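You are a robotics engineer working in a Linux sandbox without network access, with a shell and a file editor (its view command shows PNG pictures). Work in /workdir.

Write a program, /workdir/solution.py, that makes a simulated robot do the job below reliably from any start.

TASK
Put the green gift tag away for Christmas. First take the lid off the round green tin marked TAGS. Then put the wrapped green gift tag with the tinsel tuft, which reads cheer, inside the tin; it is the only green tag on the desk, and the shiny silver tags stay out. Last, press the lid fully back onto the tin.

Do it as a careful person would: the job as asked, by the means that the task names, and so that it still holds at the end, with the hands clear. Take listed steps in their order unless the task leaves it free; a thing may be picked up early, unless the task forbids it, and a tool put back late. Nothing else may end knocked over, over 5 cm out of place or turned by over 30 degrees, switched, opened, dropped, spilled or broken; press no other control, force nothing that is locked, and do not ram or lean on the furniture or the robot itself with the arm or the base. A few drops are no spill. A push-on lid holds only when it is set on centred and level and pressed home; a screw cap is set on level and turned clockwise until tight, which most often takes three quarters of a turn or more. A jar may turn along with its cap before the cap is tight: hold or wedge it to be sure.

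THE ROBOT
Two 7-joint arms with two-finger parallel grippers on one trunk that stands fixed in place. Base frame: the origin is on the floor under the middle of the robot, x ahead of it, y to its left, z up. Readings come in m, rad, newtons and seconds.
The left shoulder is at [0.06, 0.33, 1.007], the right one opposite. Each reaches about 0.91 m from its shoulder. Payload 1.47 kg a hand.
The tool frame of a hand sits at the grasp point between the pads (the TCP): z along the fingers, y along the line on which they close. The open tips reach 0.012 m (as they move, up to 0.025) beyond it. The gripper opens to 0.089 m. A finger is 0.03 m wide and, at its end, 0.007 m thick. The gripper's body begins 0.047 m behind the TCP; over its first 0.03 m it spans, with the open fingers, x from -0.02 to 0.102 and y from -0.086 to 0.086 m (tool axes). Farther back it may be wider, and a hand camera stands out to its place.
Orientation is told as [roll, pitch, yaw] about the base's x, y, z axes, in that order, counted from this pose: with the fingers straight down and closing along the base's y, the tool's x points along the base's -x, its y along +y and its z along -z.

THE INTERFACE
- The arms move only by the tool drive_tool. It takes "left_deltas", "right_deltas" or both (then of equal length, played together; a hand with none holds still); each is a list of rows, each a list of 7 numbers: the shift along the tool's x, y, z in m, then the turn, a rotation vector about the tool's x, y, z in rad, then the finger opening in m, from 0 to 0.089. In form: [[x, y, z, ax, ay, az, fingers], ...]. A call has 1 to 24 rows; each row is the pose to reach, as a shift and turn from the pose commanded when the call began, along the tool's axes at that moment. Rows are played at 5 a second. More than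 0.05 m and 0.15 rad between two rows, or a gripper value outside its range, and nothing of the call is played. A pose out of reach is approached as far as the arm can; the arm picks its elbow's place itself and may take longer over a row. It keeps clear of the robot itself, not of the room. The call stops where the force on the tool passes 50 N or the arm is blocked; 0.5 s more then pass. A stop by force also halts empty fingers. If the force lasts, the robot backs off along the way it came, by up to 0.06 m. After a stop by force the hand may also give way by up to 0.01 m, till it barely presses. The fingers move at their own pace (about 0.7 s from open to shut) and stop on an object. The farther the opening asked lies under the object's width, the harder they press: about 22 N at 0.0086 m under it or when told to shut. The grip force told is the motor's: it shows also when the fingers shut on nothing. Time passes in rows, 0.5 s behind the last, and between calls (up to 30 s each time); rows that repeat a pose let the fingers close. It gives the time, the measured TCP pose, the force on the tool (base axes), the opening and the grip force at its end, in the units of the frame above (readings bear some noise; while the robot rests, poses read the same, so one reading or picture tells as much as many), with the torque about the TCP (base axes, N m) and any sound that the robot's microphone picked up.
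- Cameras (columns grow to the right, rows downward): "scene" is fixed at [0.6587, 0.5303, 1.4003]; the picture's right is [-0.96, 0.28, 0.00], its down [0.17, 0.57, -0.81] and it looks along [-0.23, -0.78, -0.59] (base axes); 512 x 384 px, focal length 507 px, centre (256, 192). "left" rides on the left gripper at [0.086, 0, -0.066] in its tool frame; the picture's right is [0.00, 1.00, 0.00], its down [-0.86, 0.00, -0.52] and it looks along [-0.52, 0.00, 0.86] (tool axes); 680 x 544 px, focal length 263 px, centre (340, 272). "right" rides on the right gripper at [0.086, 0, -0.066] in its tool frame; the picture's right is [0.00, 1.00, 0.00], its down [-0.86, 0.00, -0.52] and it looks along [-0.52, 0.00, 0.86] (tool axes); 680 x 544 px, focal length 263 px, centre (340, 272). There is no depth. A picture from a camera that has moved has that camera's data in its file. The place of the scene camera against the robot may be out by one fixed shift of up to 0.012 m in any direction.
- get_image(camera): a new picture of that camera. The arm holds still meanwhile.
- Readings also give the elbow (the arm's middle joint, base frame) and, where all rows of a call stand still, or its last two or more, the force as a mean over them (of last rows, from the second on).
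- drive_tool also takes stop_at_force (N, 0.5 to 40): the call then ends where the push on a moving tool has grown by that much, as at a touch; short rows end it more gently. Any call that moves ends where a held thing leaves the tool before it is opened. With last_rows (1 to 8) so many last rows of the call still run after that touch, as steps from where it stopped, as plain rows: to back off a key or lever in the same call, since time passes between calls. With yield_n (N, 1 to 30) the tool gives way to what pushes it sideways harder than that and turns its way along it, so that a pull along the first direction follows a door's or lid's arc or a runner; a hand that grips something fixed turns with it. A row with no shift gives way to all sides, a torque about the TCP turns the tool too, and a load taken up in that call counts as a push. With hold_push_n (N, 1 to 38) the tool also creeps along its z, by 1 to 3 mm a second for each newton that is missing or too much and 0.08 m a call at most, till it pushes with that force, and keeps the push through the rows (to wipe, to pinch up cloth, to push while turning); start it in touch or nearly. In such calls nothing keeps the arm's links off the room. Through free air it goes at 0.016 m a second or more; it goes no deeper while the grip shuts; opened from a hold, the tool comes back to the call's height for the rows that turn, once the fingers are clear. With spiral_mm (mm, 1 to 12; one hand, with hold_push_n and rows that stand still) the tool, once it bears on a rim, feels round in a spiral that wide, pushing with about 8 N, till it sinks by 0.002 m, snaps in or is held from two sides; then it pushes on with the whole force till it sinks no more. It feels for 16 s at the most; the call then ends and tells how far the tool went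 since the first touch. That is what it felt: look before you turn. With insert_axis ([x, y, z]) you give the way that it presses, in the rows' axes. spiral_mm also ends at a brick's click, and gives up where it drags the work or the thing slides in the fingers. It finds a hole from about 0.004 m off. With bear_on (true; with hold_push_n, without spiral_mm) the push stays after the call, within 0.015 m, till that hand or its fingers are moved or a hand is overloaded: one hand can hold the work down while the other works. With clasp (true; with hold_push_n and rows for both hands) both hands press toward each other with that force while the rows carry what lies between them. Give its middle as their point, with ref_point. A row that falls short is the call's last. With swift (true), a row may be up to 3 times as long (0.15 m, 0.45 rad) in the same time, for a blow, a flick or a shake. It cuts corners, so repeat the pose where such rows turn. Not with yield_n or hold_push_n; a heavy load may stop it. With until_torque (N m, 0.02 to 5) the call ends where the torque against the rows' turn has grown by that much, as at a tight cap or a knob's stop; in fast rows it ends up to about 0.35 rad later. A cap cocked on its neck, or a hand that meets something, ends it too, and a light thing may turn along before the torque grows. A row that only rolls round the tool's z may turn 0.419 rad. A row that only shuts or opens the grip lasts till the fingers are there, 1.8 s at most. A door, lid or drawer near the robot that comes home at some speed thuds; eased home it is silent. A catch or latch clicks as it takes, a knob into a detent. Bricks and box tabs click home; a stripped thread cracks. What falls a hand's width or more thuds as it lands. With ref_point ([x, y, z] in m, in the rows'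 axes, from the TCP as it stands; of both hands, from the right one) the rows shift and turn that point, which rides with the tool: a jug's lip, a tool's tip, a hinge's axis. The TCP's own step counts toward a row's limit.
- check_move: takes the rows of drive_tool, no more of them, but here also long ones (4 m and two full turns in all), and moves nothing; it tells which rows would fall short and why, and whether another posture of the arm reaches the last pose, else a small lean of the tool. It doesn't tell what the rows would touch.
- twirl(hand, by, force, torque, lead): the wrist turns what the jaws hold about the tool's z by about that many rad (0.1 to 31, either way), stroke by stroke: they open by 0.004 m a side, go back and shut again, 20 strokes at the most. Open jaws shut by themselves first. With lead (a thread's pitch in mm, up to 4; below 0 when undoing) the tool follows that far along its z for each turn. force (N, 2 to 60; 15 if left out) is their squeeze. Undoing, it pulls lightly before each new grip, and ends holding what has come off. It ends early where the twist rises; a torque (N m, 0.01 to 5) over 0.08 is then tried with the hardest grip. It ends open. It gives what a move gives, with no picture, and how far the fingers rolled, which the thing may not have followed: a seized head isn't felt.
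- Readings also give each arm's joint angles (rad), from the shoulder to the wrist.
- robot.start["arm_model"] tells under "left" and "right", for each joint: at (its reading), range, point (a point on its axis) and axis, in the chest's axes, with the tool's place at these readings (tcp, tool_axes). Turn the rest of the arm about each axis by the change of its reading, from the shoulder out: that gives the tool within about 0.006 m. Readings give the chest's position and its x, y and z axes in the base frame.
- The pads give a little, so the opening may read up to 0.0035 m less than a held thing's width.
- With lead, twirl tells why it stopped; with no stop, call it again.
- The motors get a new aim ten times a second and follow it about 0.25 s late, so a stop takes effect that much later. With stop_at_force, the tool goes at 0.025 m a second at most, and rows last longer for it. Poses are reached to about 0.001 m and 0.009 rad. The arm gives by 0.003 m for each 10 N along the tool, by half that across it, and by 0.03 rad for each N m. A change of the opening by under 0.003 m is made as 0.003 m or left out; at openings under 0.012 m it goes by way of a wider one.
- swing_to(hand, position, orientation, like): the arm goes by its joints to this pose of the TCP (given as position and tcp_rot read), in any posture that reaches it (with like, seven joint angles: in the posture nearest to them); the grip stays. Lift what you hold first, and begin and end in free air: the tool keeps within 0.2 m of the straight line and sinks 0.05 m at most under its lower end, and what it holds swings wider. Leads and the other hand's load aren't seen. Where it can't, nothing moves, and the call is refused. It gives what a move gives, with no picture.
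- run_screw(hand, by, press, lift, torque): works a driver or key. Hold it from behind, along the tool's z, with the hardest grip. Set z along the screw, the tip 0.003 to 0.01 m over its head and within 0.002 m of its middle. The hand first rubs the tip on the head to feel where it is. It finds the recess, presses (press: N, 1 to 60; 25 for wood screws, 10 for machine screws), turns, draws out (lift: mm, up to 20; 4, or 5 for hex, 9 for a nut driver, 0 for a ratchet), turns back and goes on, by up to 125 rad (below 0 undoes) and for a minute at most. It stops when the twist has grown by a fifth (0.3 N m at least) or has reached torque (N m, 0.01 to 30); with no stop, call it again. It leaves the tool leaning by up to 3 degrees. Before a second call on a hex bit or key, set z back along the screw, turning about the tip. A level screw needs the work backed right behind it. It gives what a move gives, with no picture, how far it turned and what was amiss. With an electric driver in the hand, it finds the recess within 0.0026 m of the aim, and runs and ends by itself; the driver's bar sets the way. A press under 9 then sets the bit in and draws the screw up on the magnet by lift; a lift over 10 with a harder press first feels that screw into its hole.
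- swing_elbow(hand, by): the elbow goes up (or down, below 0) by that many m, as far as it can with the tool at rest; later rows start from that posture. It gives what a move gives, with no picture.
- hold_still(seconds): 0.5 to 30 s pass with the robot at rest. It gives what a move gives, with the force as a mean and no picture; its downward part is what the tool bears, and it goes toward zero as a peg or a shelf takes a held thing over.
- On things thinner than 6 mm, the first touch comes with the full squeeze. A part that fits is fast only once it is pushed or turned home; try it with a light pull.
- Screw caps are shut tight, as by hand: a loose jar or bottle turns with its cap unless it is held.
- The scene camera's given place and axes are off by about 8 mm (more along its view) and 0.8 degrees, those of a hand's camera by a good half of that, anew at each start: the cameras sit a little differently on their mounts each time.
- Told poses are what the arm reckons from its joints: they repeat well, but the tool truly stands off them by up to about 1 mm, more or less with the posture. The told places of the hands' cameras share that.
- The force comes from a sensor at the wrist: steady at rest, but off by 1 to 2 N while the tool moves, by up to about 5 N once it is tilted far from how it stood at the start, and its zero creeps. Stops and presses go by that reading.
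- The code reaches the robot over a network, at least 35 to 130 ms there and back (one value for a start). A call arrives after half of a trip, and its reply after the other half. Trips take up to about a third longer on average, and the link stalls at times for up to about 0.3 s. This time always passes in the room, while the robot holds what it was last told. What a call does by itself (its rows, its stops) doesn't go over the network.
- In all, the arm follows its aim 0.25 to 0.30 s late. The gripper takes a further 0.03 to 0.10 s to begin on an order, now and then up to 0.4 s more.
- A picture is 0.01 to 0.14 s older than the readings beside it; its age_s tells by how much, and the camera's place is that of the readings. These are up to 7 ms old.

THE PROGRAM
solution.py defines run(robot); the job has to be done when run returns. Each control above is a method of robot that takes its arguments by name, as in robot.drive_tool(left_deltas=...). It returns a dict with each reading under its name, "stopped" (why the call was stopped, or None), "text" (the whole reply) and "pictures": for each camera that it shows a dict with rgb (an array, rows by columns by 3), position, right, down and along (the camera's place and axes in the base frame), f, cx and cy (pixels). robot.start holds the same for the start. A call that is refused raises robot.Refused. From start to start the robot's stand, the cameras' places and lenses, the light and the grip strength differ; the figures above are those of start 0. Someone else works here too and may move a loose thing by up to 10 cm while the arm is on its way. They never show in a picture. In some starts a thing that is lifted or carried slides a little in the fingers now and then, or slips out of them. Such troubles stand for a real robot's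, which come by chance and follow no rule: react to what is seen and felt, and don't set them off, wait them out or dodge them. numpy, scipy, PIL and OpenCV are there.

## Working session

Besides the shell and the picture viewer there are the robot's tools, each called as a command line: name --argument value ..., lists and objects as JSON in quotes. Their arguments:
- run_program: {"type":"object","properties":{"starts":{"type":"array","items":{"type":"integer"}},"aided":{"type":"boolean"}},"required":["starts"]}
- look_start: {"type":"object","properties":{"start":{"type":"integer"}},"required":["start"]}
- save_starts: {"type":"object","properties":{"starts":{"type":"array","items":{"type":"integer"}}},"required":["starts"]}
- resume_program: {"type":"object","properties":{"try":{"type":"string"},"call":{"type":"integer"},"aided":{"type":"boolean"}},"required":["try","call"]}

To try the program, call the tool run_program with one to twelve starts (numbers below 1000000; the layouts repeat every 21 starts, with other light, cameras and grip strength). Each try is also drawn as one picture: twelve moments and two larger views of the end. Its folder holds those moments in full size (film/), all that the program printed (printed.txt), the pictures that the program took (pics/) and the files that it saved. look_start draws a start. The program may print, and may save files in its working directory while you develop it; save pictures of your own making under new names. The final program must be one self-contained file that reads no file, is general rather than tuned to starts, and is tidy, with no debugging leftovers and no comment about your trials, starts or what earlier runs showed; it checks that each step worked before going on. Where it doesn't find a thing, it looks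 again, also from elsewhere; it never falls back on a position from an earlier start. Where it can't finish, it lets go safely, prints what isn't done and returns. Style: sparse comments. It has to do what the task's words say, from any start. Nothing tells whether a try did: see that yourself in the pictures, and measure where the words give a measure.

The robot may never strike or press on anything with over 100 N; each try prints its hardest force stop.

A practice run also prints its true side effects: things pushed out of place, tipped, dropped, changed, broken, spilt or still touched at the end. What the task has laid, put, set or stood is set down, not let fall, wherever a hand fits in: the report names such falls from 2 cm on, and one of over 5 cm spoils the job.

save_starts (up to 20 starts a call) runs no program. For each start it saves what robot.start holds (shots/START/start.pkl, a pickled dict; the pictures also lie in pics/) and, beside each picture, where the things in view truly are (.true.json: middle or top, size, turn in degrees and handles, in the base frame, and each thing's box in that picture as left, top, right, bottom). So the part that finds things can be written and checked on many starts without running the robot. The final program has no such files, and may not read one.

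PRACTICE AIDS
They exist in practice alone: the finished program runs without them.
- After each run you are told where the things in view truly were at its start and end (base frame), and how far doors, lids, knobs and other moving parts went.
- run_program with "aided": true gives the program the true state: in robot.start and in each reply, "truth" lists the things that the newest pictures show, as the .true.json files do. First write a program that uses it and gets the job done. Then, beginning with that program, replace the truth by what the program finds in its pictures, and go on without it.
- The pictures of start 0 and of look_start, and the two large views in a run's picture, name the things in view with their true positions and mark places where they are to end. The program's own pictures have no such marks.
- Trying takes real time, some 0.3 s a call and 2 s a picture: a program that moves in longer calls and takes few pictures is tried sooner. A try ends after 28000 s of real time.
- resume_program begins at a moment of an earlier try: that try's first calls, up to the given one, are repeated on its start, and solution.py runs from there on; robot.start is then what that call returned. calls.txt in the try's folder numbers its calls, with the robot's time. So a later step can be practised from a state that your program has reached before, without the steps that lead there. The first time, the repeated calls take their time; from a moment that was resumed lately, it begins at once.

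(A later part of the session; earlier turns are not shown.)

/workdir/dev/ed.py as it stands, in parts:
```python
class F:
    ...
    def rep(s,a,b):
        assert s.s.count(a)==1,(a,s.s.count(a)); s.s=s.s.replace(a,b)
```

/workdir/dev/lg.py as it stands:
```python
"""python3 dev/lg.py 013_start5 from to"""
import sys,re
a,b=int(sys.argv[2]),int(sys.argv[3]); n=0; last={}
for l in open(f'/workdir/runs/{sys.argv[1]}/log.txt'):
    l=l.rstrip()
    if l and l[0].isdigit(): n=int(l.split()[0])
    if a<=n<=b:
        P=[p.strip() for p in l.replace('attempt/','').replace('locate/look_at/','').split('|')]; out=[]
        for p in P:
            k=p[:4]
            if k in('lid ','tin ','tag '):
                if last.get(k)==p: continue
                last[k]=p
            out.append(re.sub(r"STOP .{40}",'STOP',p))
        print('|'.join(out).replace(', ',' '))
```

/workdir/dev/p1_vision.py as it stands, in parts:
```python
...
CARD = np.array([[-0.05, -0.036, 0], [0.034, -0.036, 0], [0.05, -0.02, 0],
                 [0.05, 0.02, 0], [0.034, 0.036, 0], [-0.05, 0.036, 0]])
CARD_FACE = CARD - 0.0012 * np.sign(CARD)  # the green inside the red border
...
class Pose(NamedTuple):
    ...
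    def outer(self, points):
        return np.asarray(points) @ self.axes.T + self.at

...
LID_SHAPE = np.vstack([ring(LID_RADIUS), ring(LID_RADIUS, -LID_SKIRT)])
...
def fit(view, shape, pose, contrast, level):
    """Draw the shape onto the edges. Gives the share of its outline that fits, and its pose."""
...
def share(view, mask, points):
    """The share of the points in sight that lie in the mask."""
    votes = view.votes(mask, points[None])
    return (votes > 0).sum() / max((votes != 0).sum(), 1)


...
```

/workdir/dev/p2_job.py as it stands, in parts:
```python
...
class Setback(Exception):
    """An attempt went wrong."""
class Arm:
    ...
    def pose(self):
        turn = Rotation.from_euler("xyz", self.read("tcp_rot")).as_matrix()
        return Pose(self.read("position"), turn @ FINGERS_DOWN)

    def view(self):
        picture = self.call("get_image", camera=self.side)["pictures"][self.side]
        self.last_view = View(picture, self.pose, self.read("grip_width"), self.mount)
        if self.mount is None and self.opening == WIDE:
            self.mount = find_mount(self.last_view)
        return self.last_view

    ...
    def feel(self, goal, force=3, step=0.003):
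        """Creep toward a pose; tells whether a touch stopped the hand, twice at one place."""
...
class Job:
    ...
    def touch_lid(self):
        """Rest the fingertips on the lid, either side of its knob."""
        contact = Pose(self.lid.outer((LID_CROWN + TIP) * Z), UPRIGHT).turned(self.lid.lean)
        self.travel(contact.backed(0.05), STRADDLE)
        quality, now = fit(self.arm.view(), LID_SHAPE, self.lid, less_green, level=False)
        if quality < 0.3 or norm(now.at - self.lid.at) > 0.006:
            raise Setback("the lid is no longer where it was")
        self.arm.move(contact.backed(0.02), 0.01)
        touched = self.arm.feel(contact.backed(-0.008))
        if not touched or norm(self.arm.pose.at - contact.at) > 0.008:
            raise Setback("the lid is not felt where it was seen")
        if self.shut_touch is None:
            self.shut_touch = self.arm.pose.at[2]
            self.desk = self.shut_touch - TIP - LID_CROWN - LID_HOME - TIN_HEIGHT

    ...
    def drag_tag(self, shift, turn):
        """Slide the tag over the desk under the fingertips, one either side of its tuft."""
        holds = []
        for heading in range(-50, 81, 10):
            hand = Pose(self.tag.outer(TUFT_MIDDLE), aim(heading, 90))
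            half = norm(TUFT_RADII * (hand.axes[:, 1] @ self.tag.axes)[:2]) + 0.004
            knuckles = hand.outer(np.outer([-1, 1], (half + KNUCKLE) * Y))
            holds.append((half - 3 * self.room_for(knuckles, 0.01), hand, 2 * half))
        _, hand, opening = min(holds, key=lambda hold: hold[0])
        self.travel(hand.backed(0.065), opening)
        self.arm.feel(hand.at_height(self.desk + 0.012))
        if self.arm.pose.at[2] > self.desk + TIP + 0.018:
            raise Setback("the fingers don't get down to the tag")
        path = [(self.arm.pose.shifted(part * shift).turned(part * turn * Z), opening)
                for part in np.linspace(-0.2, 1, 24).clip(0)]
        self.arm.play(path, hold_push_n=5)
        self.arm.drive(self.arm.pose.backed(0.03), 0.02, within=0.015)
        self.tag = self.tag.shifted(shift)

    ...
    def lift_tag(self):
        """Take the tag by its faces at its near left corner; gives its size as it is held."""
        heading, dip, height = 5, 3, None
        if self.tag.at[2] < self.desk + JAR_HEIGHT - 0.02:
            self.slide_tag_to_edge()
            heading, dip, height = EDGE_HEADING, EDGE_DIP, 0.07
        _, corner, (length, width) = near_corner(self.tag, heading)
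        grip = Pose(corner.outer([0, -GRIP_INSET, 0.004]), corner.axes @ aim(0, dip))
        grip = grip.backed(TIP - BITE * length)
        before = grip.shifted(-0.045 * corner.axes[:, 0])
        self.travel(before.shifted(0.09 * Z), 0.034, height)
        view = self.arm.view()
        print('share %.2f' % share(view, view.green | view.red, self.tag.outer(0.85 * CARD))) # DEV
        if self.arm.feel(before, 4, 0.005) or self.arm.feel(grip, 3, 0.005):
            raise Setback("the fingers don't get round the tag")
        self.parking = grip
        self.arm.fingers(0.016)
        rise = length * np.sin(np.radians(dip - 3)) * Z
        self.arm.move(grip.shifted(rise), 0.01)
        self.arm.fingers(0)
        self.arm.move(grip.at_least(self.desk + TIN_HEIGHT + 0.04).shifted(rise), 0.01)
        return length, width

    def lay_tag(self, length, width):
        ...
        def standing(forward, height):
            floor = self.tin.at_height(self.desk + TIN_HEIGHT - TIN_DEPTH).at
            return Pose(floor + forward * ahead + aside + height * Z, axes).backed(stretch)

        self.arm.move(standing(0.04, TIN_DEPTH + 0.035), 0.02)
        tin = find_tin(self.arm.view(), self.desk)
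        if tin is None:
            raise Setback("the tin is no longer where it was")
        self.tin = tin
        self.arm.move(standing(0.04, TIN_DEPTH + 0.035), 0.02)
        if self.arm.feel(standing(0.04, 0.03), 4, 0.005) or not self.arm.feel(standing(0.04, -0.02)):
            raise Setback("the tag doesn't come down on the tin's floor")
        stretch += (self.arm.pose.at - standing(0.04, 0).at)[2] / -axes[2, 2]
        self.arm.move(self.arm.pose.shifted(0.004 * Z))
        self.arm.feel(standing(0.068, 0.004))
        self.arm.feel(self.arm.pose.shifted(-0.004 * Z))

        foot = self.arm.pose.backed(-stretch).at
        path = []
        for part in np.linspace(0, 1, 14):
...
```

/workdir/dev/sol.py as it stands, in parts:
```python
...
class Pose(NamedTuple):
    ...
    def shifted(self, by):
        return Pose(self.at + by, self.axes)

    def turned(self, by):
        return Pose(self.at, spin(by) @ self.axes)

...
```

```bash
cd /workdir/dev && cat p1_vision.py; cat mk.sh; cat wrap.py; cat i_move.py; cat i_tag.py
```

```text
"""Put the green gift tag into the TAGS tin and press the lid back on.

The right hand does the work. It lifts the lid by its knob and takes the tag by
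its faces, at a corner that overhangs the jar under it or, after a fall, the
desk's edge. Things are found by fitting their outlines to the pictures.
"""
from contextlib import suppress
from itertools import combinations, product
from typing import NamedTuple

import cv2
import numpy as np
from numpy.linalg import norm
from scipy.optimize import least_squares
from scipy.signal import fftconvolve
from scipy.spatial.transform import Rotation

STEPS = ["take the lid off", "put the green tag into the tin", "press the lid back on"]
ATTEMPTS = 10

X, Y, Z = np.eye(3)
LEANS = [0 * X, X, -X, Y, -Y]
FACE_DOWN = np.diag([1.0, -1.0, -1.0])

# The robot
FINGERS_DOWN = np.diag([-1.0, 1.0, -1.0])
SHOULDER = np.array([0.06, -0.33, 1.007])
ELBOW_UP = [0.8, 0.4, -0.55, 1.5, 0.25, 1.25, -1.4]
WIDE, STRADDLE = 0.089, 0.04  # finger openings
TIP = 0.0245  # reach of nearly shut fingertips beyond the TCP
KNUCKLE = 0.045  # how far the linkage of a finger stands out from its pad

# Handling; headings and dips in degrees
PRESS = 30  # N on the lid
BITE = 0.24  # share of the tag's length that lies between the fingers
GRIP_INSET = 0.006  # from the tag's side to the middle of the fingers
LAY_HEADING, LAY_DIP = -25, 57
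EDGE_HEADING, EDGE_DIP = 22, 25
EDGE_Y = 0.13  # where the wrist has room between the desk and the trunk

# Sizes in m. The tin's origin is the middle of its rim, the lid's that of its shoulder.
TIN_RADIUS, TIN_HEIGHT, TIN_DEPTH = 0.0963, 0.085, 0.081
LID_RADIUS, LID_SKIRT, LID_CROWN = 0.0982, 0.016, 0.003
LID_HOME = 0.002  # the shoulder of a shut lid over the rim
KNOB_WIDTH, KNOB_TOP = 0.021, 0.017
JAR_RADIUS, JAR_HEIGHT = 0.03, 0.07
CARD = np.array([[-0.05, -0.036, 0], [0.034, -0.036, 0], [0.05, -0.02, 0],
                 [0.05, 0.02, 0], [0.034, 0.036, 0], [-0.05, 0.036, 0]])
CARD_FACE = CARD - 0.0012 * np.sign(CARD)  # the green inside the red border
WRAPPER_MIDDLE, WRAPPER_SIZE = np.array([0.0045, 0.004, 0.0]), np.array([0.109, 0.082])
TUFT_MIDDLE, TUFT_RADII = np.array([-0.005, 0.0, 0.0]), np.array([0.034, 0.022])
CELL = 0.003  # pitch of the top-down maps


# Geometry

class Pose(NamedTuple):
    at: np.ndarray
    axes: np.ndarray = np.eye(3)

    def outer(self, points):
        return np.asarray(points) @ self.axes.T + self.at

    def inner(self, points):
        return (points - self.at) @ self.axes

    def shifted(self, by):
        return Pose(self.at + by, self.axes)

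    def turned(self, by):
        return Pose(self.at, spin(by) @ self.axes)

    def backed(self, by):
        return self.shifted(-by * self.axes[:, 2])

    def at_height(self, z):
        return self.shifted((z - self.at[2]) * Z)

    def at_least(self, z):
        return self.at_height(max(z, self.at[2]))

    @property
    def lean(self):
        """Rotation vector from lying level, either way up, to this pose."""
        axis = np.cross(Z, self.axes[:, 2]) * np.sign(self.axes[2, 2])
        return unit(axis) * np.arcsin(min(norm(axis), 1.0))


def unit(vector):
    return vector / np.maximum(norm(vector, axis=-1, keepdims=True), 1e-12)


def spin(vector):
    return Rotation.from_rotvec(vector).as_matrix()


def turn_between(first, second):
    return Rotation.from_matrix(first.T @ second).as_rotvec()


def apart(first, second):
    return norm((first - second)[..., :2], axis=-1)


def ring(radius, z=0.0):
    angles = np.linspace(0, 2 * np.pi, 120, endpoint=False)
    return np.c_[radius * np.cos(angles), radius * np.sin(angles), np.full(len(angles), z)]


def aim(heading, dip):
    """Tool axes, from degrees, for fingers that point so and close in an upright plane."""
    along = np.array([np.cos(np.radians(dip)), 0, -np.sin(np.radians(dip))])
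    return spin(np.radians(heading) * Z) @ np.c_[Y, np.cross(along, Y), along]


def grid(middle, z, half):
    steps = np.arange(-half, half, CELL)
    x, y = np.meshgrid(middle[0] + steps, middle[1] + steps)
    return np.dstack([x, y, np.full_like(x, z)])


UPRIGHT = aim(0, 90)
READY = Pose(np.array([0.52, -0.16, 1.04]), UPRIGHT)
LEFT_ASIDE = Pose(np.array([0.42, 0.45, 1.12]), FINGERS_DOWN)
LOOKOUTS = np.array([[0, 0, 0], [0, 0.22, 0.04], [-0.04, -0.18, 0.04], [-0.06, 0.04, 0.1],
                     [0.12, 0.1, 0.06], [0.12, -0.12, 0.06], [-0.08, 0.38, 0.06]])
TIN_RIM = ring(TIN_RADIUS)
LID_SHAPE = np.vstack([ring(LID_RADIUS), ring(LID_RADIUS, -LID_SKIRT)])


# Vision

class View:
    """A picture with its camera's place and masks of the colours that matter."""

    def __init__(self, picture, hand=None, opening=WIDE, mount=None):
        self.told = Pose(np.array(picture["position"]),
                         np.c_[picture["right"], picture["down"], picture["along"]])
        self.focal, self.centre = picture["f"], np.array([picture["cx"], picture["cy"]])
        self.hand, self.opening = hand, opening
        self.remount(np.zeros(6) if mount is None else mount)

        rgb = cv2.GaussianBlur(np.asarray(picture["rgb"], np.float32), (0, 0), 0.8)
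        pale = rgb.min(axis=2)
        rgb *= 0.75 / np.median(rgb[pale >= np.percentile(pale, 75)], axis=0)
        self.lab = cv2.cvtColor(rgb.clip(0, 1), cv2.COLOR_RGB2Lab)
        red, green, blue = rgb.transpose(2, 0, 1)
        self.green = green > 1.15 * np.maximum(red, blue) + 0.015
        self.red = red > 1.9 * np.maximum(green, blue) + 0.03
        self.bare = (green > 0.3) & (np.ptp(rgb, axis=2) < 0.2 * green)
        self.clear = self.past_hand()

    def remount(self, mount):
        self.camera = Pose(self.told.outer(mount[:3]), self.told.axes @ spin(mount[3:]))

    def project(self, points):
        seen = self.camera.inner(points)
        return self.centre + self.focal * seen[..., :2] / np.maximum(seen[..., 2:], 0.005)

    def ray(self, pixel):
        return unit(self.camera.axes @ np.r_[(pixel - self.centre) / self.focal, 1])

    def past_hand(self):
        """1 where the camera's own hand doesn't hide the room."""
        clear = np.ones(self.green.shape, np.float32)
        if self.hand is None:
            return clear
        pad = self.opening / 2 - 0.002
        tip = np.interp(self.opening, [0.04, 0.06, WIDE], [0.027, 0.024, 0.015])
        parts = [(0.018, [(pad, tip), (pad + 0.013, tip), (pad + 0.02, tip - 0.05),
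                          (pad, tip - 0.05)]),
                 (0.018, [(pad, tip - 0.04), (pad + 0.022, tip - 0.035), (pad + 0.046, tip - 0.06),
                          (0.06, -0.09), (0.008, -0.08)]),
                 (0.04, [(0, -0.075), (0.055, -0.075), (0.055, -0.11), (0, -0.11)])]
        for half, profile in parts:
            for side in (-1, 1):
                corners = [(x, side * y, z) for x in (-half, half) for y, z in profile]
                pixels = self.project(self.hand.outer(corners)).astype(np.int32)
                cv2.fillConvexPoly(clear, cv2.convexHull(pixels), 0)
        return clear

    @staticmethod
    def sample(image, pixels):
        return cv2.remap(image.astype(np.float32, copy=False), pixels.astype(np.float32), None,
                         cv2.INTER_LINEAR)

    def votes(self, mask, points):
        """For rows of points: 1 in the mask, -1 outside it, 0 where they aren't seen."""
        return self.sample(np.where(mask, self.clear, -self.clear), self.project(points))

    def snap(self, pixels, normals, reach, contrast, on_hand=False):
        """The strongest edge along each normal, and whether there is one."""
        steps = np.arange(-reach - 1, reach + 1.01, 0.25)
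        lines = pixels[:, None] + steps[:, None] * normals[:, None]
        profiles = self.sample(self.lab, lines)
        score = contrast(profiles[:, 8:] - profiles[:, :-8])
        best = score.argmax(axis=1)
        found = (score.max(axis=1) > 2.5) & (best > 0) & (best < score.shape[1] - 1)
        if not on_hand:
            found &= self.sample(self.clear, lines).min(axis=1) > 0.99
        return pixels + steps[4 + best, None] * normals, found


def lighter(change):
    return change[..., 0]


def less_green(change):
    return change[..., 1] + 0.3 * abs(change[..., 0])


def less_red(change):
    return -change[..., 1] + 0.3 * abs(change[..., 0])


def different(change):
    return norm(change, axis=-1)


def find_mount(view):
    """How the hand camera truly sits, from the edges of the open fingers; None if unsure."""
    edges = [((-0.011, -0.0006, 0.0108), (0.011, -0.0006, 0.0108), 10),
             ((-0.0134, -0.0006, -0.019), (-0.0134, -0.0006, 0.007), 14)]
    points, normals = [], []
    for side in (-1, 1):
        for first, last, count in edges:
            line = (np.linspace(first, last, count) + Y * view.opening / 2) * [1, side, 1]
            points.append(view.hand.outer(line))
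            ends = view.project(points[-1][[0, -1]])
            across, down = side * unit(ends[1] - ends[0])
            normals += [(down, -across)] * count
    points, normals = np.vstack(points), np.array(normals)

    steps = np.linspace(-0.0154, 0.0154, 23)
    shifts = np.stack(np.meshgrid(steps, steps, steps), axis=-1).reshape(-1, 3)
    pixels = view.project(points - (shifts @ view.told.axes.T)[:, None])
    light = view.lab[..., 0].clip(15, 40)
    score = view.sample(light, pixels + 3 * normals) - view.sample(light, pixels - 3 * normals)
    mount = np.r_[shifts[score.mean(axis=1).argmax()], 0, 0, 0]

    def misses(mount):
        view.remount(mount)
        return ((view.project(points) - targets) * normals).sum(axis=1)[found]

    for reach in (4, 2):
        view.remount(mount)
        targets, found = view.snap(view.project(points), normals, reach, lighter, on_hand=True)
        mount = least_squares(lambda m: np.r_[misses(m), m * [10, 10, 10, 700, 400, 80]], mount,
                              loss="soft_l1", f_scale=0.5, x_scale=0.001).x
    if (abs(misses(mount)) < 0.8).sum() >= 0.85 * len(points):
        return mount
    view.remount(np.zeros(6))
    return None


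def search(view, mask, shape, heights, turns=(np.eye(3),), band=3, count=3):
    """The level poses, best first, at which the mask ends along the shape's outline."""
    size = int(norm(shape, axis=1).max() / CELL) + band + 2
    brush = cv2.getStructuringElement(cv2.MORPH_ELLIPSE, (2 * band + 1, 2 * band + 1))
    kernels = []
    for axes in turns:
        body = np.zeros((2 * size + 1, 2 * size + 1), np.float32)
        corners = np.rint((shape @ axes.T)[:, :2] / CELL + size).astype(np.int32)
        cv2.fillConvexPoly(body, cv2.convexHull(corners), 1)
        inside, outside = body - cv2.erode(body, brush), cv2.dilate(body, brush) - body
        kernels.append((inside / inside.sum() - outside / outside.sum()) / 2)
    hits = []
    for z in heights:
        cells = grid(view.camera.at, z, 0.36)
        votes = view.votes(mask, cells)
        for axes, kernel in zip(turns, kernels):
            score = cv2.filter2D(votes, -1, kernel, borderType=cv2.BORDER_CONSTANT)
            _, best, _, (column, row) = cv2.minMaxLoc(score)
            if best > 0.25:
                hits.append((best, Pose(cells[row, column], axes)))
    return [pose for _, pose in sorted(hits, key=lambda hit: -hit[0])[:count]]


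def outline(view, shape, pose, count=90):
    """Points of the shape spread along its silhouette, and their outward normals."""
    pixels = view.project(pose.outer(shape))
    loop = cv2.convexHull(pixels.astype(np.float32), returnPoints=False).ravel()
    loop = np.r_[loop, loop[0]]
    sides = np.diff(pixels[loop], axis=0)
    run = np.r_[0, np.cumsum(norm(sides, axis=1))]
    marks = (np.arange(count) + 0.5) * run[-1] / count
    points = np.array([np.interp(marks, run, values) for values in shape[loop].T]).T
    along = unit(sides[np.searchsorted(run, marks) - 1])
    return points, np.c_[along[:, 1], -along[:, 0]]


def fit(view, shape, pose, contrast, level):
    """Draw the shape onto the edges. Gives the share of its outline that fits, and its pose."""
    def misses(trial):
        return ((view.project(trial.outer(points)) - targets) * normals).sum(axis=1)[found]

    def costs(step):
        trial = pose.shifted(step[:3]).turned(step[3:])
        return np.r_[misses(trial), trial.lean * (1000 if level else 0), 5 * step[:3], step[3:]]

    for reach in (12, 6, 3, 2) if level else (30, 16, 8, 3, 2):
        points, normals = outline(view, shape, pose)
        targets, found = view.snap(view.project(pose.outer(points)), normals, reach, contrast)
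        step = least_squares(costs, np.zeros(6), loss="cauchy", f_scale=reach / 4,
                             x_scale=[0.005] * 3 + [0.05] * 3, max_nfev=15).x
        pose = pose.shifted(step[:3]).turned(step[3:])
    return (abs(misses(pose)) < 1.2).sum() / len(points), pose


def share(view, mask, points):
    """The share of the points in sight that lie in the mask."""
    votes = view.votes(mask, points[None])
    return (votes > 0).sum() / max((votes != 0).sum(), 1)


def best_of(fits, least):
    quality, pose = max(fits, key=lambda one: one[0], default=(0, None))
    return pose if quality >= least else None


def best_fit(view, shape, guesses, contrast, plausible):
    """The best plausible pose: a level one, unless a leaning one fits clearly better."""
    fits = [fit(view, shape, guess, contrast, level=True) for guess in guesses]
    if not any(quality > 0.85 and plausible(pose) for quality, pose in fits):
        for guess, lean in product(guesses[:2], LEANS):
            quality, pose = fit(view, shape, guess.turned(0.45 * lean), contrast, level=False)
            fits.append((quality - 0.1, pose))
    return best_of([(quality, pose) for quality, pose in fits if plausible(pose)], 0.45)


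def spot_tin(views):
    """The rough middle of the tin, where the rays to a green patch of its size meet."""
    sightings = []
    for view in views:
        count, _, stats, middles = cv2.connectedComponentsWithStats(view.green.astype(np.uint8))
        if count > 1:
            patch = 1 + stats[1:, cv2.CC_STAT_AREA].argmax()
            ray = view.ray(middles[patch])
            slant = ray @ view.camera.axes[:, 2]
            width = np.sqrt(4 / np.pi * stats[patch, cv2.CC_STAT_AREA] * slant ** 3) / view.focal
            sightings.append((view.camera.at, ray, width))
    places = []
    for (eye, ray, width), (other_eye, other_ray, other_width) in combinations(sightings, 2):
        far, other_far = np.linalg.lstsq(np.c_[ray, -other_ray], other_eye - eye, rcond=None)[0]
        first, second = eye + far * ray, other_eye + other_far * other_ray
        sizes = far * width, other_far * other_width
        if norm(first - second) < 0.05 and min(sizes) > 0.12 and max(sizes) < 0.28:
            places.append((min(sizes), (first + second) / 2))
    return best_of(places, 0)


def find_tin(view, desk):
    """The rim of the open tin: at its height, the circle that most edges run along."""
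    cells = grid(view.camera.at, desk + TIN_HEIGHT, 0.36)
    light = view.sample(np.where(view.clear, view.lab[..., 0], np.nan), view.project(cells))
    down, across = np.gradient(light)
    slope = np.nan_to_num(across + 1j * down)
    offsets = grid(np.zeros(2), 0, 35.5 * CELL)[..., :2] @ [1, 1j] + CELL * (0.5 + 0.5j)
    circle = np.exp(-((abs(offsets) - TIN_RADIUS) / CELL) ** 2 - 2j * np.angle(offsets))
    score = fftconvolve(slope ** 2 / (abs(slope) ** 2 + 4), circle, mode="same").real
    guess = Pose(cells.reshape(-1, 3)[score.argmax()])
    quality, pose = fit(view, TIN_RIM, guess, different, level=True)
    is_open = share(view, view.green, pose.outer(ring(0.075))) < 0.5
    return pose if quality > 0.35 and is_open and abs(pose.at - guess.at)[2] < 0.006 else None


def find_lid(view, desk):
    """The lid: green all over, with the knob in its middle."""
    def plausible(pose):
        return (share(view, view.green, pose.outer(ring(0.075))) > 0.55
                and share(view, view.green, pose.outer(ring(0.007, KNOB_TOP))) < 0.25)

    heights = desk + LID_SKIRT + np.arange(0, 0.11, 0.018)
    guesses = search(view, view.green, LID_SHAPE, heights, band=4)
    return best_fit(view, LID_SHAPE, guesses, less_green, plausible)


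def find_held_lid(view):
    """The lid as it hangs by its knob."""
    guess = Pose(view.hand.outer((TIP + LID_CROWN) * Z), view.hand.axes @ FINGERS_DOWN)
    fits = [fit(view, LID_SHAPE, guess.turned(0.2 * lean), less_green, level=False)
            for lean in LEANS]
    return best_of([one for one in fits if norm(one[1].at - guess.at) < 0.025], 0.4)


def find_tag(view, desk, flipped=False):
    """The card by its green face with the tuft on it or, if flipped, by its red back."""
    mask, shape, contrast, side = ((view.red, CARD, less_red, FACE_DOWN) if flipped else
                                   (view.green, CARD_FACE, less_green, np.eye(3)))

    def plausible(pose):
        plain = share(view, mask, pose.outer(ring(0.01) + TUFT_MIDDLE)) > 0.6
        return (plain == flipped and share(view, mask, pose.outer(0.85 * shape)) >= 0.5
                and -0.015 < pose.at[2] - desk < 0.12)

    turns = [spin(angle * Z) @ side for angle in np.radians(np.arange(0, 360, 12))]
    heights = desk + np.array([0.003, JAR_HEIGHT / 2, JAR_HEIGHT])
    hits = search(view, mask, shape, heights, turns, count=2)
    guesses = [hit.turned(angle * Z) for hit in hits for angle in (0, np.pi)]
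    return best_fit(view, shape, guesses, contrast, plausible)


def find_edge(view, desk):
    """The near edge of the desk top, where it passes under the hand."""
    cells = grid(view.hand.at, desk, 0.16)
    votes = view.votes(view.bare, cells).mean(axis=0)
    rise = np.convolve(votes, np.repeat([1, -1], 8) / 16, mode="same")
    return Pose(cells[len(cells) // 2, rise.argmax()] - CELL / 2 * X) if rise.max() > 0.4 else None


def bare_desk(views, cells):
    """Which of the cells some view shows as empty desk top."""
    bare = np.any([view.votes(view.bare, cells) > 0.5 for view in views], axis=0)
    return cv2.medianBlur(bare.astype(np.uint8), 5)
#!/bin/bash
# usage: mk.sh [extra dev files]  -> solution.py
cd /workdir/dev; cat p1_vision.py p2_job.py > sol.py; cat sol.py "$@" > ../solution.py; python3 -c "import ast;ast.parse(open('/workdir/solution.py').read())"; python3 -c "import sol"


# ---- practice harness (not part of the solution) ----
_run = run
def run(robot):
    import sys, io, pickle, traceback, time
    log = open('log.txt', 'w'); rec = []; T = {}; st = {'n': 0}
    def note(rep):
        t = rep.get('truth')
        if t:
            if isinstance(t, dict): t = t.get('things', t)
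            for x in t:
                if x['name'] == 'gift tag' and x['centre'][0] > .8: continue
                T[x['name']] = x
    note(robot.start)
    class Proxy:
        start = robot.start; Refused = robot.Refused
        def __getattr__(s, name):
            def call(**kw):
                fr = sys._getframe(1); names = []
                while fr and fr.f_code.co_name not in ('achieve', 'run'):
                    names.append(fr.f_code.co_name); fr = fr.f_back
                where = '/'.join(n for n in names[::-1] if n not in ('call', 'play', 'drive'))
                if 'inject' in globals(): inject(robot, name, kw, where, st, T)
                out = getattr(robot, name)(**kw); note(out); st['n'] += 1
                rep = st['rep'] = {**{k: v for k, v in st.get('rep', robot.start).items() if k[:5] in ('left_', 'right', 'clock') and 'reach' not in k}, **out}
                r3 = lambda v: ' '.join('%.0f' % (1000 * x) for x in v)
                h = 'left' if 'left_deltas' in kw else 'right'
                print('%d %.0fs %s %s| %s | %s | w%.1f F%s %s%s%s' % (st['n'], rep.get('clock', 0), where, kw.get('camera', ''),
                      ' '.join('%.1f' % (1000 * x) for x in rep[h + '_position']), ' '.join('%.0f' % x for x in np.degrees(rep[h + '_tcp_rot'])),
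                      1000 * rep[h + '_grip_width'], rep[h + '_ft_force'], 'STOP ' + rep['stopped'][-40:] if rep.get('stopped') else '',
                      ' SHORT' if any('out of reach' in k for k in rep) else '', ' heard ' + str(rep['heard']) if rep.get('heard') else ''),
                      '| q', *['%.1f' % x for x in rep['right_joint angles']],
                      *['| %s %s y%.0f t%.0f' % (n[-3:], r3(T[n]['centre']), T[n]['yaw'] or 0, T[n]['tilt'] or 0) for n in ('lid', 'tag tin', 'gift tag') if n in T], file=log)
                if name == 'get_image':
                    c = kw['camera']
                    rec.append((st['n'], c, rep['pictures'][c], {**{k: v for k, v in rep.items() if k not in ('pictures', 'text')}, 'truth': list(T.values()), 'where': where}))
                return out
            return call
    class Tee:
        def __init__(s, o): s.o = o
        def write(s, t): log.write(t); (t[:4] in ('Done', 'Not ')) and s.o.write(t)
        def flush(s): pass
    old = sys.stdout; sys.stdout = Tee(old)
    try: _run(Proxy())
    except KeyboardInterrupt: pass
    finally:
        sys.stdout = old; log.close(); pickle.dump(rec, open('rec.pkl', 'wb'))
_locate = Job.locate
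def _moved(self, name, finder, near):
    pose = _locate(self, name, finder, near)
    if not hasattr(self, 'k'):
        self.rng = np.random.default_rng(int(abs(self.arm.robot.start['right_position'][0]) * 1e4) + SEED); self.k = self.rng.choice(KS); self.i = 0
    self.i += 1
    if self.i == self.k:
        a = self.rng.uniform(0, 6.283); d = self.rng.uniform(.03, .1) * np.array([np.cos(a), np.sin(a), 0])
        print('MOVE', self.k, name, (-d).round(3)); pose = pose.shifted(d)
    return pose
Job.locate = _moved
SEED = 0; KS = [1, 2, 3, 3, 4, 5]
def _drop(robot, kw, frac, w=.03):
    rows = kw['right_deltas']; k = frac * len(rows); n = int(k)
    part = rows[:n] + [[v * frac for v in rows[-1][:6]] + [0]]
    robot.drive_tool(right_deltas=part)
    robot.drive_tool(right_deltas=[[0] * 6 + [w]] * 5)
    kw['right_deltas'] = [[0] * 7]; kw.pop('stop_at_force', None)
    print('INJECT drop at %.2f' % frac)
def inject(robot, name, kw, where, st, T):
    rng = st.setdefault('rng', np.random.default_rng(int(abs(robot.start['right_position'][0]) * 1e4) + SEED))
    rows = kw.get('right_deltas')
    if rows and rows[-1][6] == 0 and 'lay_tag' in where and norm(rows[-1][:3]) > .15 and not st.get('drops'):
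        st['drops'] = 1
        _drop(robot, kw, rng.uniform(0, .42))
    if STOP and st.get('drops') and ('lift_tag' in where or st['n'] > 90): raise KeyboardInterrupt
SEED = 2; STOP = False
```

```bash
cd /workdir/dev && cat ed.py && python3 - <<'E'
from ed import F
with F('p2_job.py') as f:
    f.rep('''        view = self.arm.view()
        print('share %.2f' % share(view, view.green | view.red, self.tag.outer(0.85 * CARD))) # DEV
''','''        if not tag_is_at(self.arm.view(), self.tag):
            raise Setback("the tag is no longer where it was")
''')
    f.rep('''        quality, now = fit(self.arm.view(), LID_SHAPE, self.lid, less_green, level=False)
        if quality < 0.3 or norm(now.at - self.lid.at) > 0.006:
''','''        if not lid_is_at(self.arm.view(), self.lid):
''')
    f.rep('''        if self.arm.feel(standing(0.04, 0.03), 4, 0.005) or not self.arm.feel(standing(0.04, -0.02)):
''','''        caught = self.arm.feel(standing(0.04, 0.03), 4, 0.005)
        if caught or not self.arm.feel(standing(0.04, -0.02)):
''')
with F('p1_vision.py') as f:
    f.rep('''def find_held_lid(view):''','''def lid_is_at(view, lid):
    quality, now = fit(view, LID_SHAPE, lid, less_green, level=False)
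    return quality >= 0.3 and norm(now.at - lid.at) < 0.006


def find_held_lid(view):''')
    f.rep('''def find_edge(view, desk):''','''def tag_is_at(view, tag):
    shape, contrast = (CARD_FACE, less_green) if tag.axes[2, 2] > 0 else (CARD, less_red)
    quality, now = fit(view, shape, tag, contrast, level=norm(tag.lean) < 0.05)
    print('LOOK q %.2f shift %.1f lean %.2f up %.0f' % (quality, 1000 * norm(now.at - tag.at), norm(tag.lean), tag.axes[2, 2])) # DEV
    return quality >= 0.45 and norm(now.at - tag.at) < 0.009


def find_edge(view, desk):''')
E
./mk.sh wrap.py i_tag.py; cat sm.py
```

```text
class F:
    def __init__(s,p): s.p='/workdir/dev/'+p; s.s=open(s.p).read()
    def __enter__(s): return s
    def __exit__(s,t,*a):
        if t is None: open(s.p,'w').write(s.s)
    def cut(s,a,b,new):
        assert s.s.count(a)==1,(a,s.s.count(a)); i=s.s.index(a); j=s.s.index(b,i) if b else len(s.s); s.s=s.s[:i]+new+s.s[j:]
    def rep(s,a,b):
        assert s.s.count(a)==1,(a,s.s.count(a)); s.s=s.s.replace(a,b)
"""one line per run: python3 dev/sm.py 013"""
import sys,glob,re
for f in sorted(sum((glob.glob(f'/workdir/runs/{a}_*') for a in sys.argv[1:]),[]),key=lambda f:(f[:18],int(f.split('start')[1].split('_')[0]))):
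    L=open(f+'/log.txt').read().split('\n'); ev=[]
    for l in L:
        m=re.search(r'heard ([^|]*)',l)
        if m: ev.append('%s@%s:%s'%(m[1].strip(),l.split()[0],l.split()[2].replace('attempt/','').split('/')[0]))
        elif l and not l[0].isdigit(): ev.append('<'+l.replace('Setback: ','')+'>')
        if 'SHORT' in l: ev.append('SHORT@'+l.split()[0])
    print(f.split('/')[-1],' '.join(ev))
```

run_program --starts '[42,43,44,45,46,47,48,49]' --aided true

```text
start 42: the program ran to its end; ended at 240 s after 150 calls; force stops 0; side effects: none; picture: runs/031_start42/film.png
truly, at the start (base frame, m): tag tin middle [0.62, -0.15, 0.801], turned -90.0 degrees; gift tag middle [0.6, 0.09, 0.833], turned -90.0 degrees; pearl beads jar middle [0.6, 0.09, 0.792], turned -90.0 degrees; lid middle [0.62, -0.15, 0.847], turned -90.0 degrees
truly, at the end (base frame, m): tag tin middle [0.618, -0.151, 0.801], turned -90.0 degrees; gift tag middle [0.642, -0.162, 0.768], turned -120.0 degrees; lid middle [0.618, -0.151, 0.847], turned -90.0 degrees
truly, parts that move: cover of the winter card turns from 0 (shut) to 170 (open) degrees: -0 at the start, -0 to -0 on the way, -0 at the end
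Done.

start 43: the program ran to its end; ended at 278 s after 169 calls; force stops 0; side effects: none; picture: runs/031_start43/film.png
truly, at the start (base frame, m): tag tin middle [0.57, -0.05, 0.801], turned -90.0 degrees; gift tag middle [0.55, 0.19, 0.833], turned -90.0 degrees; lid middle [0.57, -0.05, 0.847], turned -90.0 degrees; pearl beads jar middle [0.55, 0.19, 0.792], turned -90.0 degrees
truly, at the end (base frame, m): tag tin middle [0.569, -0.052, 0.801], turned -89.0 degrees; gift tag middle [0.592, -0.064, 0.768], turned -119.0 degrees; lid middle [0.569, -0.052, 0.847], turned -90.0 degrees; jar lid middle [0.55, 0.19, 0.822], turned -90.0 degrees; pearl beads jar middle [0.55, 0.19, 0.792], turned -90.0 degrees
truly, parts that move: cover of the winter card turns from 0 (shut) to 170 (open) degrees: -0 at the start, -0 to -0 on the way, -0 at the end
Done.

start 44: the program ran to its end; ended at 473 s after 299 calls; force stops 0; side effects: none; picture: runs/031_start44/film.png
truly, at the start (base frame, m): tag tin middle [0.62, -0.1, 0.801], turned -90.0 degrees; gift tag middle [0.6, 0.14, 0.833], turned -90.0 degrees; pearl beads jar middle [0.6, 0.14, 0.792], turned -90.0 degrees; lid middle [0.62, -0.1, 0.847], turned -90.0 degrees
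truly, at the end (base frame, m): tag tin middle [0.621, -0.099, 0.801], turned -90.0 degrees; gift tag middle [0.645, -0.109, 0.768], turned -119.0 degrees; lid middle [0.621, -0.099, 0.847], turned -94.0 degrees
truly, parts that move: cover of the winter card turns from 0 (shut) to 170 (open) degrees: -0 at the start, -0 to -0 on the way, -0 at the end; press cover plate turns from 0 (shut) to 108 (open) degrees: 0 at the start, 0 to 0 on the way, 0 at the end; press bed slides from 0 (shut) to 250 (open) mm: 0 at the start, 0 to 0 on the way, 0 at the end; floating hinge of the press cover slides from 0 (shut) to 1 (open) mm: -0.3 at the start, -0.3 to -0.3 on the way, -0.3 at the end
Done.

start 45: the program ran to its end; ended at 254 s after 161 calls; force stops 0; side effects: none; picture: runs/031_start45/film.png
truly, at the start (base frame, m): tag tin middle [0.62, -0.15, 0.801], turned -90.0 degrees; gift tag middle [0.6, 0.09, 0.833], turned -90.0 degrees; lid middle [0.62, -0.15, 0.847], turned -90.0 degrees; pearl beads jar middle [0.6, 0.09, 0.792], turned -90.0 degrees
truly, at the end (base frame, m): tag tin middle [0.619, -0.15, 0.801], turned -90.0 degrees; gift tag middle [0.649, -0.168, 0.768], turned 152.0 degrees; lid middle [0.619, -0.15, 0.847], turned -90.0 degrees
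truly, parts that move: cover of the winter card turns from 0 (shut) to 170 (open) degrees: -0 at the start, -0 to -0 on the way, -0 at the end
Done.

start 46: the program ran to its end; ended at 220 s after 140 calls; force stops 0; side effects: none; picture: runs/031_start46/film.png
truly, at the start (base frame, m): tag tin middle [0.57, -0.05, 0.801], turned -90.0 degrees; gift tag middle [0.55, 0.19, 0.833], turned -90.0 degrees; lid middle [0.57, -0.05, 0.847], turned -90.0 degrees; pearl beads jar middle [0.55, 0.19, 0.792], turned -90.0 degrees
truly, at the end (base frame, m): tag tin middle [0.57, -0.05, 0.801], turned -90.0 degrees; gift tag middle [0.6, -0.068, 0.768], turned 152.0 degrees; lid middle [0.57, -0.05, 0.847], turned -90.0 degrees; jar lid middle [0.552, 0.191, 0.822], turned -90.0 degrees; pearl beads jar middle [0.552, 0.191, 0.792], turned -90.0 degrees
truly, parts that move: cover of the winter card turns from 0 (shut) to 170 (open) degrees: -0 at the start, -0 to -0 on the way, -0 at the end
Done.

start 47: the program ran to its end; ended at 278 s after 175 calls; force stops 0; side effects: none; picture: runs/031_start47/film.png
truly, at the start (base frame, m): tag tin middle [0.62, -0.1, 0.801], turned -90.0 degrees; gift tag middle [0.6, 0.14, 0.833], turned -90.0 degrees; lid middle [0.62, -0.1, 0.847], turned -90.0 degrees; pearl beads jar middle [0.6, 0.14, 0.792], turned -90.0 degrees
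truly, at the end (base frame, m): tag tin middle [0.621, -0.1, 0.801], turned -90.0 degrees; gift tag middle [0.648, -0.116, 0.768], turned -28.0 degrees; lid middle [0.621, -0.101, 0.848], turned -86.0 degrees; jar lid middle [0.6, 0.14, 0.822], turned -90.0 degrees
truly, parts that move: cover of the winter card turns from 0 (shut) to 170 (open) degrees: -0 at the start, -0 to -0 on the way, -0 at the end
Done.

start 48: the program ran to its end; ended at 273 s after 165 calls; force stops 0; side effects: none; picture: runs/031_start48/film.png
truly, at the start (base frame, m): tag tin middle [0.62, -0.15, 0.801], turned -90.0 degrees; gift tag middle [0.6, 0.09, 0.833], turned -90.0 degrees; lid middle [0.62, -0.15, 0.847], turned -90.0 degrees; pearl beads jar middle [0.6, 0.09, 0.792], turned -90.0 degrees
truly, at the end (base frame, m): tag tin middle [0.62, -0.15, 0.801], turned -90.0 degrees; gift tag middle [0.644, -0.161, 0.768], turned -115.0 degrees; lid middle [0.62, -0.15, 0.847], turned -92.0 degrees
truly, parts that move: cover of the winter card turns from 0 (shut) to 170 (open) degrees: -0 at the start, -0 to -0 on the way, -0 at the end
Done.

start 49: the program ran to its end; ended at 592 s after 328 calls; force stops 0; side effects: tag cheer on the floor; tag cheer was dropped, not set down; gift tag was let fall 71 cm into its place; picture: runs/031_start49/film.png
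truly, at the start (base frame, m): tag tin middle [0.57, -0.05, 0.801], turned -90.0 degrees; gift tag middle [0.55, 0.19, 0.833], turned -90.0 degrees; lid middle [0.57, -0.05, 0.847], turned -90.0 degrees; pearl beads jar middle [0.55, 0.19, 0.792], turned -90.0 degrees
truly, at the end (base frame, m): tag tin middle [0.569, -0.05, 0.801], turned -90.0 degrees; gift tag middle [0.239, 0.207, 0.005], turned -70.0 degrees; jar lid middle [0.55, 0.19, 0.822], turned -90.0 degrees; pearl beads jar middle [0.55, 0.19, 0.792], turned -90.0 degrees
truly, parts that move: cover of the winter card turns from 0 (shut) to 170 (open) degrees: -0 at the start, -0 to -0 on the way, -0 at the end; press cover plate turns from 0 (shut) to 108 (open) degrees: 0 at the start, 0 to 0 on the way, 0 at the end; press bed slides from 0 (shut) to 250 (open) mm: 0 at the start, 0 to 0 on the way, 0 at the end; floating hinge of the press cover slides from 0 (shut) to 1 (open) mm: -0.3 at the start, -0.3 to -0.3 on the way, -0.3 at the end
Not done: put the green tag into the tin, press the lid back on.
```

```bash
cd /workdir && python3 dev/sm.py 031
```

```text
031_start42 pop@17:open_tin <LOOK q 0.82 shift 2.3 lean 0.00 up 1> <INJECT drop at 0.05> <the fingers are empty.> <LOOK q 0.61 shift 1.6 lean 0.00 up 1> snap@130:seat_lid <Done.>
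031_start43 pop@18:open_tin <LOOK q 0.81 shift 0.7 lean 0.00 up 1> <INJECT drop at 0.06> <the fingers are empty.> <LOOK q 0.63 shift 0.8 lean 0.00 up 1> snap@147:seat_lid <Done.>
031_start44 pop@18:open_tin <LOOK q 0.83 shift 0.9 lean 0.00 up 1> <INJECT drop at 0.07> <the fingers are empty.> <LOOK q 0.62 shift 2.0 lean 0.00 up 1> <the fingers are empty.> <the fingers are empty.> <the fingers are empty.> snap@277:seat_lid <Done.>
031_start45 pop@18:open_tin <LOOK q 0.87 shift 0.7 lean 0.00 up 1> <INJECT drop at 0.19> <the fingers are empty.> <LOOK q 0.67 shift 1.5 lean 0.00 up 1> snap@140:seat_lid <Done.>
031_start46 pop@18:open_tin <LOOK q 0.89 shift 1.0 lean 0.00 up 1> <INJECT drop at 0.23> <the fingers are empty.> <LOOK q 0.71 shift 2.4 lean 0.00 up 1> snap@119:seat_lid <Done.>
031_start47 pop@18:open_tin <LOOK q 0.79 shift 3.0 lean 0.00 up 1> <INJECT drop at 0.26> <the fingers are empty.> <LOOK q 0.63 shift 2.8 lean 0.00 up -1> <the fingers are empty.> <LOOK q 0.64 shift 2.9 lean 0.00 up -1> snap@163:press_lid <Done.>
031_start48 pop@17:open_tin <the fingers are empty.> <LOOK q 0.76 shift 1.8 lean 0.00 up 1> <INJECT drop at 0.07> <the fingers are empty.> <LOOK q 0.60 shift 2.5 lean 0.00 up 1> snap@144:seat_lid <Done.>
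031_start49 pop@18:open_tin <the fingers are empty.> <LOOK q 0.82 shift 2.1 lean 0.00 up 1> <INJECT drop at 0.17> <the fingers are empty.> thud@80:store_tag SHORT@99 <the green tag is not in sight.> SHORT@100 SHORT@101 SHORT@102 SHORT@103 SHORT@104 SHORT@105 SHORT@130 <the green tag is not in sight.> SHORT@131 SHORT@132 SHORT@133 SHORT@134 SHORT@135 SHORT@136 SHORT@159 <the green tag is not in sight.> SHORT@160 SHORT@161 SHORT@162 SHORT@163 SHORT@164 SHORT@165 SHORT@190 <the green tag is not in sight.> SHORT@191 SHORT@192 SHORT@193 SHORT@194 SHORT@195 SHORT@196 SHORT@221 <the green tag is not in sight.> SHORT@222 SHORT@223 SHORT@224 SHORT@225 SHORT@226 SHORT@227 SHORT@252 <the green tag is not in sight.> SHORT@253 SHORT@254 SHORT@255 SHORT@256 SHORT@257 SHORT@258 SHORT@259 SHORT@260 SHORT@288 <the green tag is not in sight.> SHORT@289 SHORT@290 SHORT@291 SHORT@292 SHORT@293 SHORT@294 SHORT@319 <the green tag is not in sight.> SHORT@320 SHORT@321 SHORT@322 SHORT@323 SHORT@324 SHORT@325 <Not done: put the green tag into the tin, press the lid back on.>
```

```bash
cd /workdir && python3 dev/lg.py 031_start49 52 86 | cut -c1-260
```

```text
52 80s store_tag/locate_tag/travel/untwist/swing|519.7 -160.3 1040.1|0 -0 -90|w88.4 F[0.1 -0.3 -0.1]|q 0.8 0.0 -0.5 1.8 0.0 1.3 -1.2|lid 530 -301 776 y-91 t0|tin 569 -50 801 y-90 t0|tag 506 108 764 y68 t180
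53 83s store_tag/locate_tag/travel/move|469.1 169.5 949.6|35 0 -90|w88.4 F[0.2 -0.2 -0.2]|q 1.3 0.4 -0.3 1.7 -0.6 0.8 -0.2
54 84s store_tag/locate_tag/travel/move|470.8 168.8 937.8|35 0 -90|w88.4 F[0.2 -0.6 0.0]|q 1.3 0.4 -0.3 1.7 -0.6 0.7 -0.2
55 84s store_tag/locate_tag/view right|470.8 168.8 937.8|35 0 -90|w88.4 F[0.2 -0.6 0.0]|q 1.3 0.4 -0.3 1.7 -0.6 0.7 -0.2
56 88s store_tag/locate_tag/travel/move|495.6 95.7 948.7|4 0 -90|w88.4 F[0.0 0.0 0.0]|q 0.9 0.5 -0.1 1.5 0.0 1.1 -0.8
57 89s store_tag/locate_tag/travel/move|493.7 95.5 898.7|4 -0 -90|w88.4 F[-0.2 0.1 0.6]|q 0.9 0.5 -0.1 1.6 0.0 1.0 -0.8
58 89s store_tag/locate_tag/view right|493.7 95.5 898.7|4 -0 -90|w88.4 F[-0.2 0.1 0.6]|q 0.9 0.5 -0.1 1.6 0.0 1.0 -0.8
59 93s store_tag/lift_tag/slide_tag_to_edge/travel/move|494.3 95.5 918.9|4 -0 -90|w88.4 F[0.2 -0.1 -0.3]|q 0.9 0.5 -0.1 1.6 0.0 1.1 -0.8
60 95s store_tag/lift_tag/slide_tag_to_edge/travel/move|368.9 109.7 919.1|0 -0 -90|w88.4 F[-0.2 -0.1 -0.3]|q 1.0 0.3 -0.0 1.8 0.0 1.0 -0.6
61 96s store_tag/lift_tag/slide_tag_to_edge/travel/move|368.7 111.0 889.3|0 -0 -90|w88.4 F[0.2 -0.1 0.3]|q 1.0 0.3 -0.0 1.9 0.0 1.0 -0.6
62 96s store_tag/lift_tag/slide_tag_to_edge/view right|368.7 111.0 889.3|0 -0 -90|w88.4 F[0.2 -0.1 0.3]|q 1.0 0.3 -0.0 1.9 0.0 1.0 -0.6
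63 97s store_tag/lift_tag/slide_tag_to_edge/drag_tag/travel/move|368.9 110.5 918.0|0 -0 -90|w88.4 F[0.3 -0.3 -0.3]|q 1.0 0.3 -0.0 1.8 0.0 1.0 -0.6
64 98s store_tag/lift_tag/slide_tag_to_edge/drag_tag/travel/move|499.3 117.6 918.8|0 0 -60|w62.4 F[0.3 0.0 0.0]|q 0.8 0.6 -0.0 1.4 0.0 1.2 -1.3
65 100s store_tag/lift_tag/slide_tag_to_edge/drag_tag/travel/move|499.1 117.2 836.8|0 0 -60|w62.4 F[0.1 -0.3 0.6]|q 0.8 0.7 -0.0 1.5 0.0 1.0 -1.3
66 104s store_tag/lift_tag/slide_tag_to_edge/drag_tag/feel|499.3 116.2 791.0|0 0 -60|w62.4 F[0.0 -0.1 0.0] STOP|q 0.8 0.7 -0.0 1.5 0.0 0.9 -1.3
67 105s store_tag/lift_tag/slide_tag_to_edge/drag_tag/feel|499.5 116.3 791.0|0 0 -60|w62.4 F[-0.2 0.1 0.5] STOP|q 0.8 0.7 -0.0 1.5 0.0 0.9 -1.3|tag 507 109 764 y68 t180
68 111s store_tag/lift_tag/slide_tag_to_edge/drag_tag|401.4 102.5 790.7|0 0 -60|w62.0 F[2.1 0.0 5.1]|q 0.9 0.5 -0.0 1.9 0.0 0.7 -1.2|tag 424 100 764 y67 t180
69 112s store_tag/lift_tag/slide_tag_to_edge/drag_tag|400.3 102.3 817.6|0 0 -60|w61.6 F[0.0 -0.2 -0.2]|q 0.9 0.5 -0.0 1.9 0.0 0.8 -1.2|tag 424 99 764 y67 t180
70 113s store_tag/lift_tag/slide_tag_to_edge/locate_tag/travel/move|399.9 102.2 918.8|0 0 -60|w61.6 F[0.1 -0.4 0.0]|q 0.9 0.3 0.0 1.8 -0.0 1.0 -1.2
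71 115s store_tag/lift_tag/slide_tag_to_edge/locate_tag/travel/move|405.0 80.3 918.8|0 0 -90|w88.8 F[0.0 -0.1 0.0]|q 0.9 0.3 -0.1 1.9 0.0 1.0 -0.7
72 116s store_tag/lift_tag/slide_tag_to_edge/locate_tag/travel/move|404.7 80.4 901.6|-0 -0 -90|w88.8 F[0.2 -0.1 0.3]|q 0.9 0.3 -0.1 1.9 0.0 1.0 -0.7
73 116s store_tag/lift_tag/slide_tag_to_edge/locate_tag/view right|404.7 80.4 901.6|-0 -0 -90|w88.8 F[0.2 -0.1 0.3]|q 0.9 0.3 -0.1 1.9 0.0 1.0 -0.7
74 119s store_tag/lift_tag/slide_tag_to_edge/drag_tag/travel/move|404.9 81.2 918.0|-0 -0 -90|w88.8 F[0.1 0.2 0.2]|q 0.9 0.3 -0.0 1.8 0.0 1.0 -0.7
75 121s store_tag/lift_tag/slide_tag_to_edge/drag_tag/travel/move|415.9 108.0 918.6|-0 -0 -20|w51.6 F[-0.1 -0.3 0.6]|q 0.8 0.4 0.1 1.7 -0.0 1.1 -1.9
76 123s store_tag/lift_tag/slide_tag_to_edge/drag_tag/travel/move|416.0 108.9 836.1|0 0 -20|w51.6 F[0.2 -0.3 0.2]|q 0.8 0.5 0.1 1.8 -0.0 0.9 -1.9
77 127s store_tag/lift_tag/slide_tag_to_edge/drag_tag/feel|416.7 109.0 787.4|0 0 -20|w51.6 F[0.3 -0.3 1.1] STOP|q 0.8 0.6 0.1 1.8 -0.0 0.8 -1.9|tag 405 46 767 y64 t164
78 128s store_tag/lift_tag/slide_tag_to_edge/drag_tag/feel|416.3 108.7 787.3|0 0 -20|w51.6 F[0.1 -0.2 1.4] STOP|q 0.8 0.6 0.1 1.8 -0.0 0.8 -1.9|tag 404 46 767 y63 t164
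79 134s store_tag/lift_tag/slide_tag_to_edge/drag_tag|357.3 103.2 782.5|1 -0 -65|w52.4 F[1.4 0.1 3.4]|q 1.0 0.4 -0.1 2.0 0.0 0.7 -1.1|tag 321 60 760 y37 t174
80 135s store_tag/lift_tag/slide_tag_to_edge/drag_tag|356.6 102.3 809.5|0 -0 -65|w51.6 F[-0.2 -0.2 -0.3]  heard thud|q 1.0 0.4 -0.1 2.0 0.0 0.7 -1.1|tag 253 176 72 y-109 t127
81 136s store_tag/lift_tag/slide_tag_to_edge/locate_tag/travel/move|356.8 102.2 919.7|0 0 -65|w51.6 F[0.0 0.1 -0.5]|q 1.0 0.2 -0.0 1.9 0.0 1.0 -1.0|tag 239 207 5 y-70 t180
82 138s store_tag/lift_tag/slide_tag_to_edge/locate_tag/travel/move|361.8 80.1 917.6|0 0 -90|w88.8 F[0.0 0.1 -0.2]|q 1.0 0.2 -0.1 2.0 0.0 1.0 -0.6
83 139s store_tag/lift_tag/slide_tag_to_edge/locate_tag/travel/move|360.8 80.9 901.6|0 -0 -90|w88.8 F[0.2 -0.3 0.1]|q 1.0 0.2 -0.1 2.0 0.0 1.0 -0.6
84 139s store_tag/lift_tag/slide_tag_to_edge/locate_tag/view right|360.8 80.9 901.6|0 -0 -90|w88.8 F[0.2 -0.3 0.1]|q 1.0 0.2 -0.1 2.0 0.0 1.0 -0.6
85 141s store_tag/lift_tag/slide_tag_to_edge/locate_tag/travel/move|361.1 81.1 948.8|0 0 -90|w88.8 F[0.3 0.2 0.0]|q 1.0 0.1 -0.1 1.9 0.0 1.1 -0.6
86 143s store_tag/lift_tag/slide_tag_to_edge/locate_tag/travel/move|286.9 301.2 948.3|35 0 -90|w88.8 F[0.1 0.2 -0.1]|q 1.5 0.6 -0.1 1.3 -0.6 1.1 0.1
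```

```bash
cd /workdir/dev && python3 - <<'E'
from ed import F
with F('p2_job.py') as f:
    f.rep('''        path = [(self.arm.pose.shifted(part * shift).turned(part * turn * Z), opening)
''','''        if not tag_is_at(self.arm.view(), self.tag):
            raise Setback("the tag is not under the fingers")
        path = [(self.arm.pose.shifted(part * shift).turned(part * turn * Z), opening)
''')
E
./mk.sh wrap.py i_tag.py
```

```text
(no output)
```

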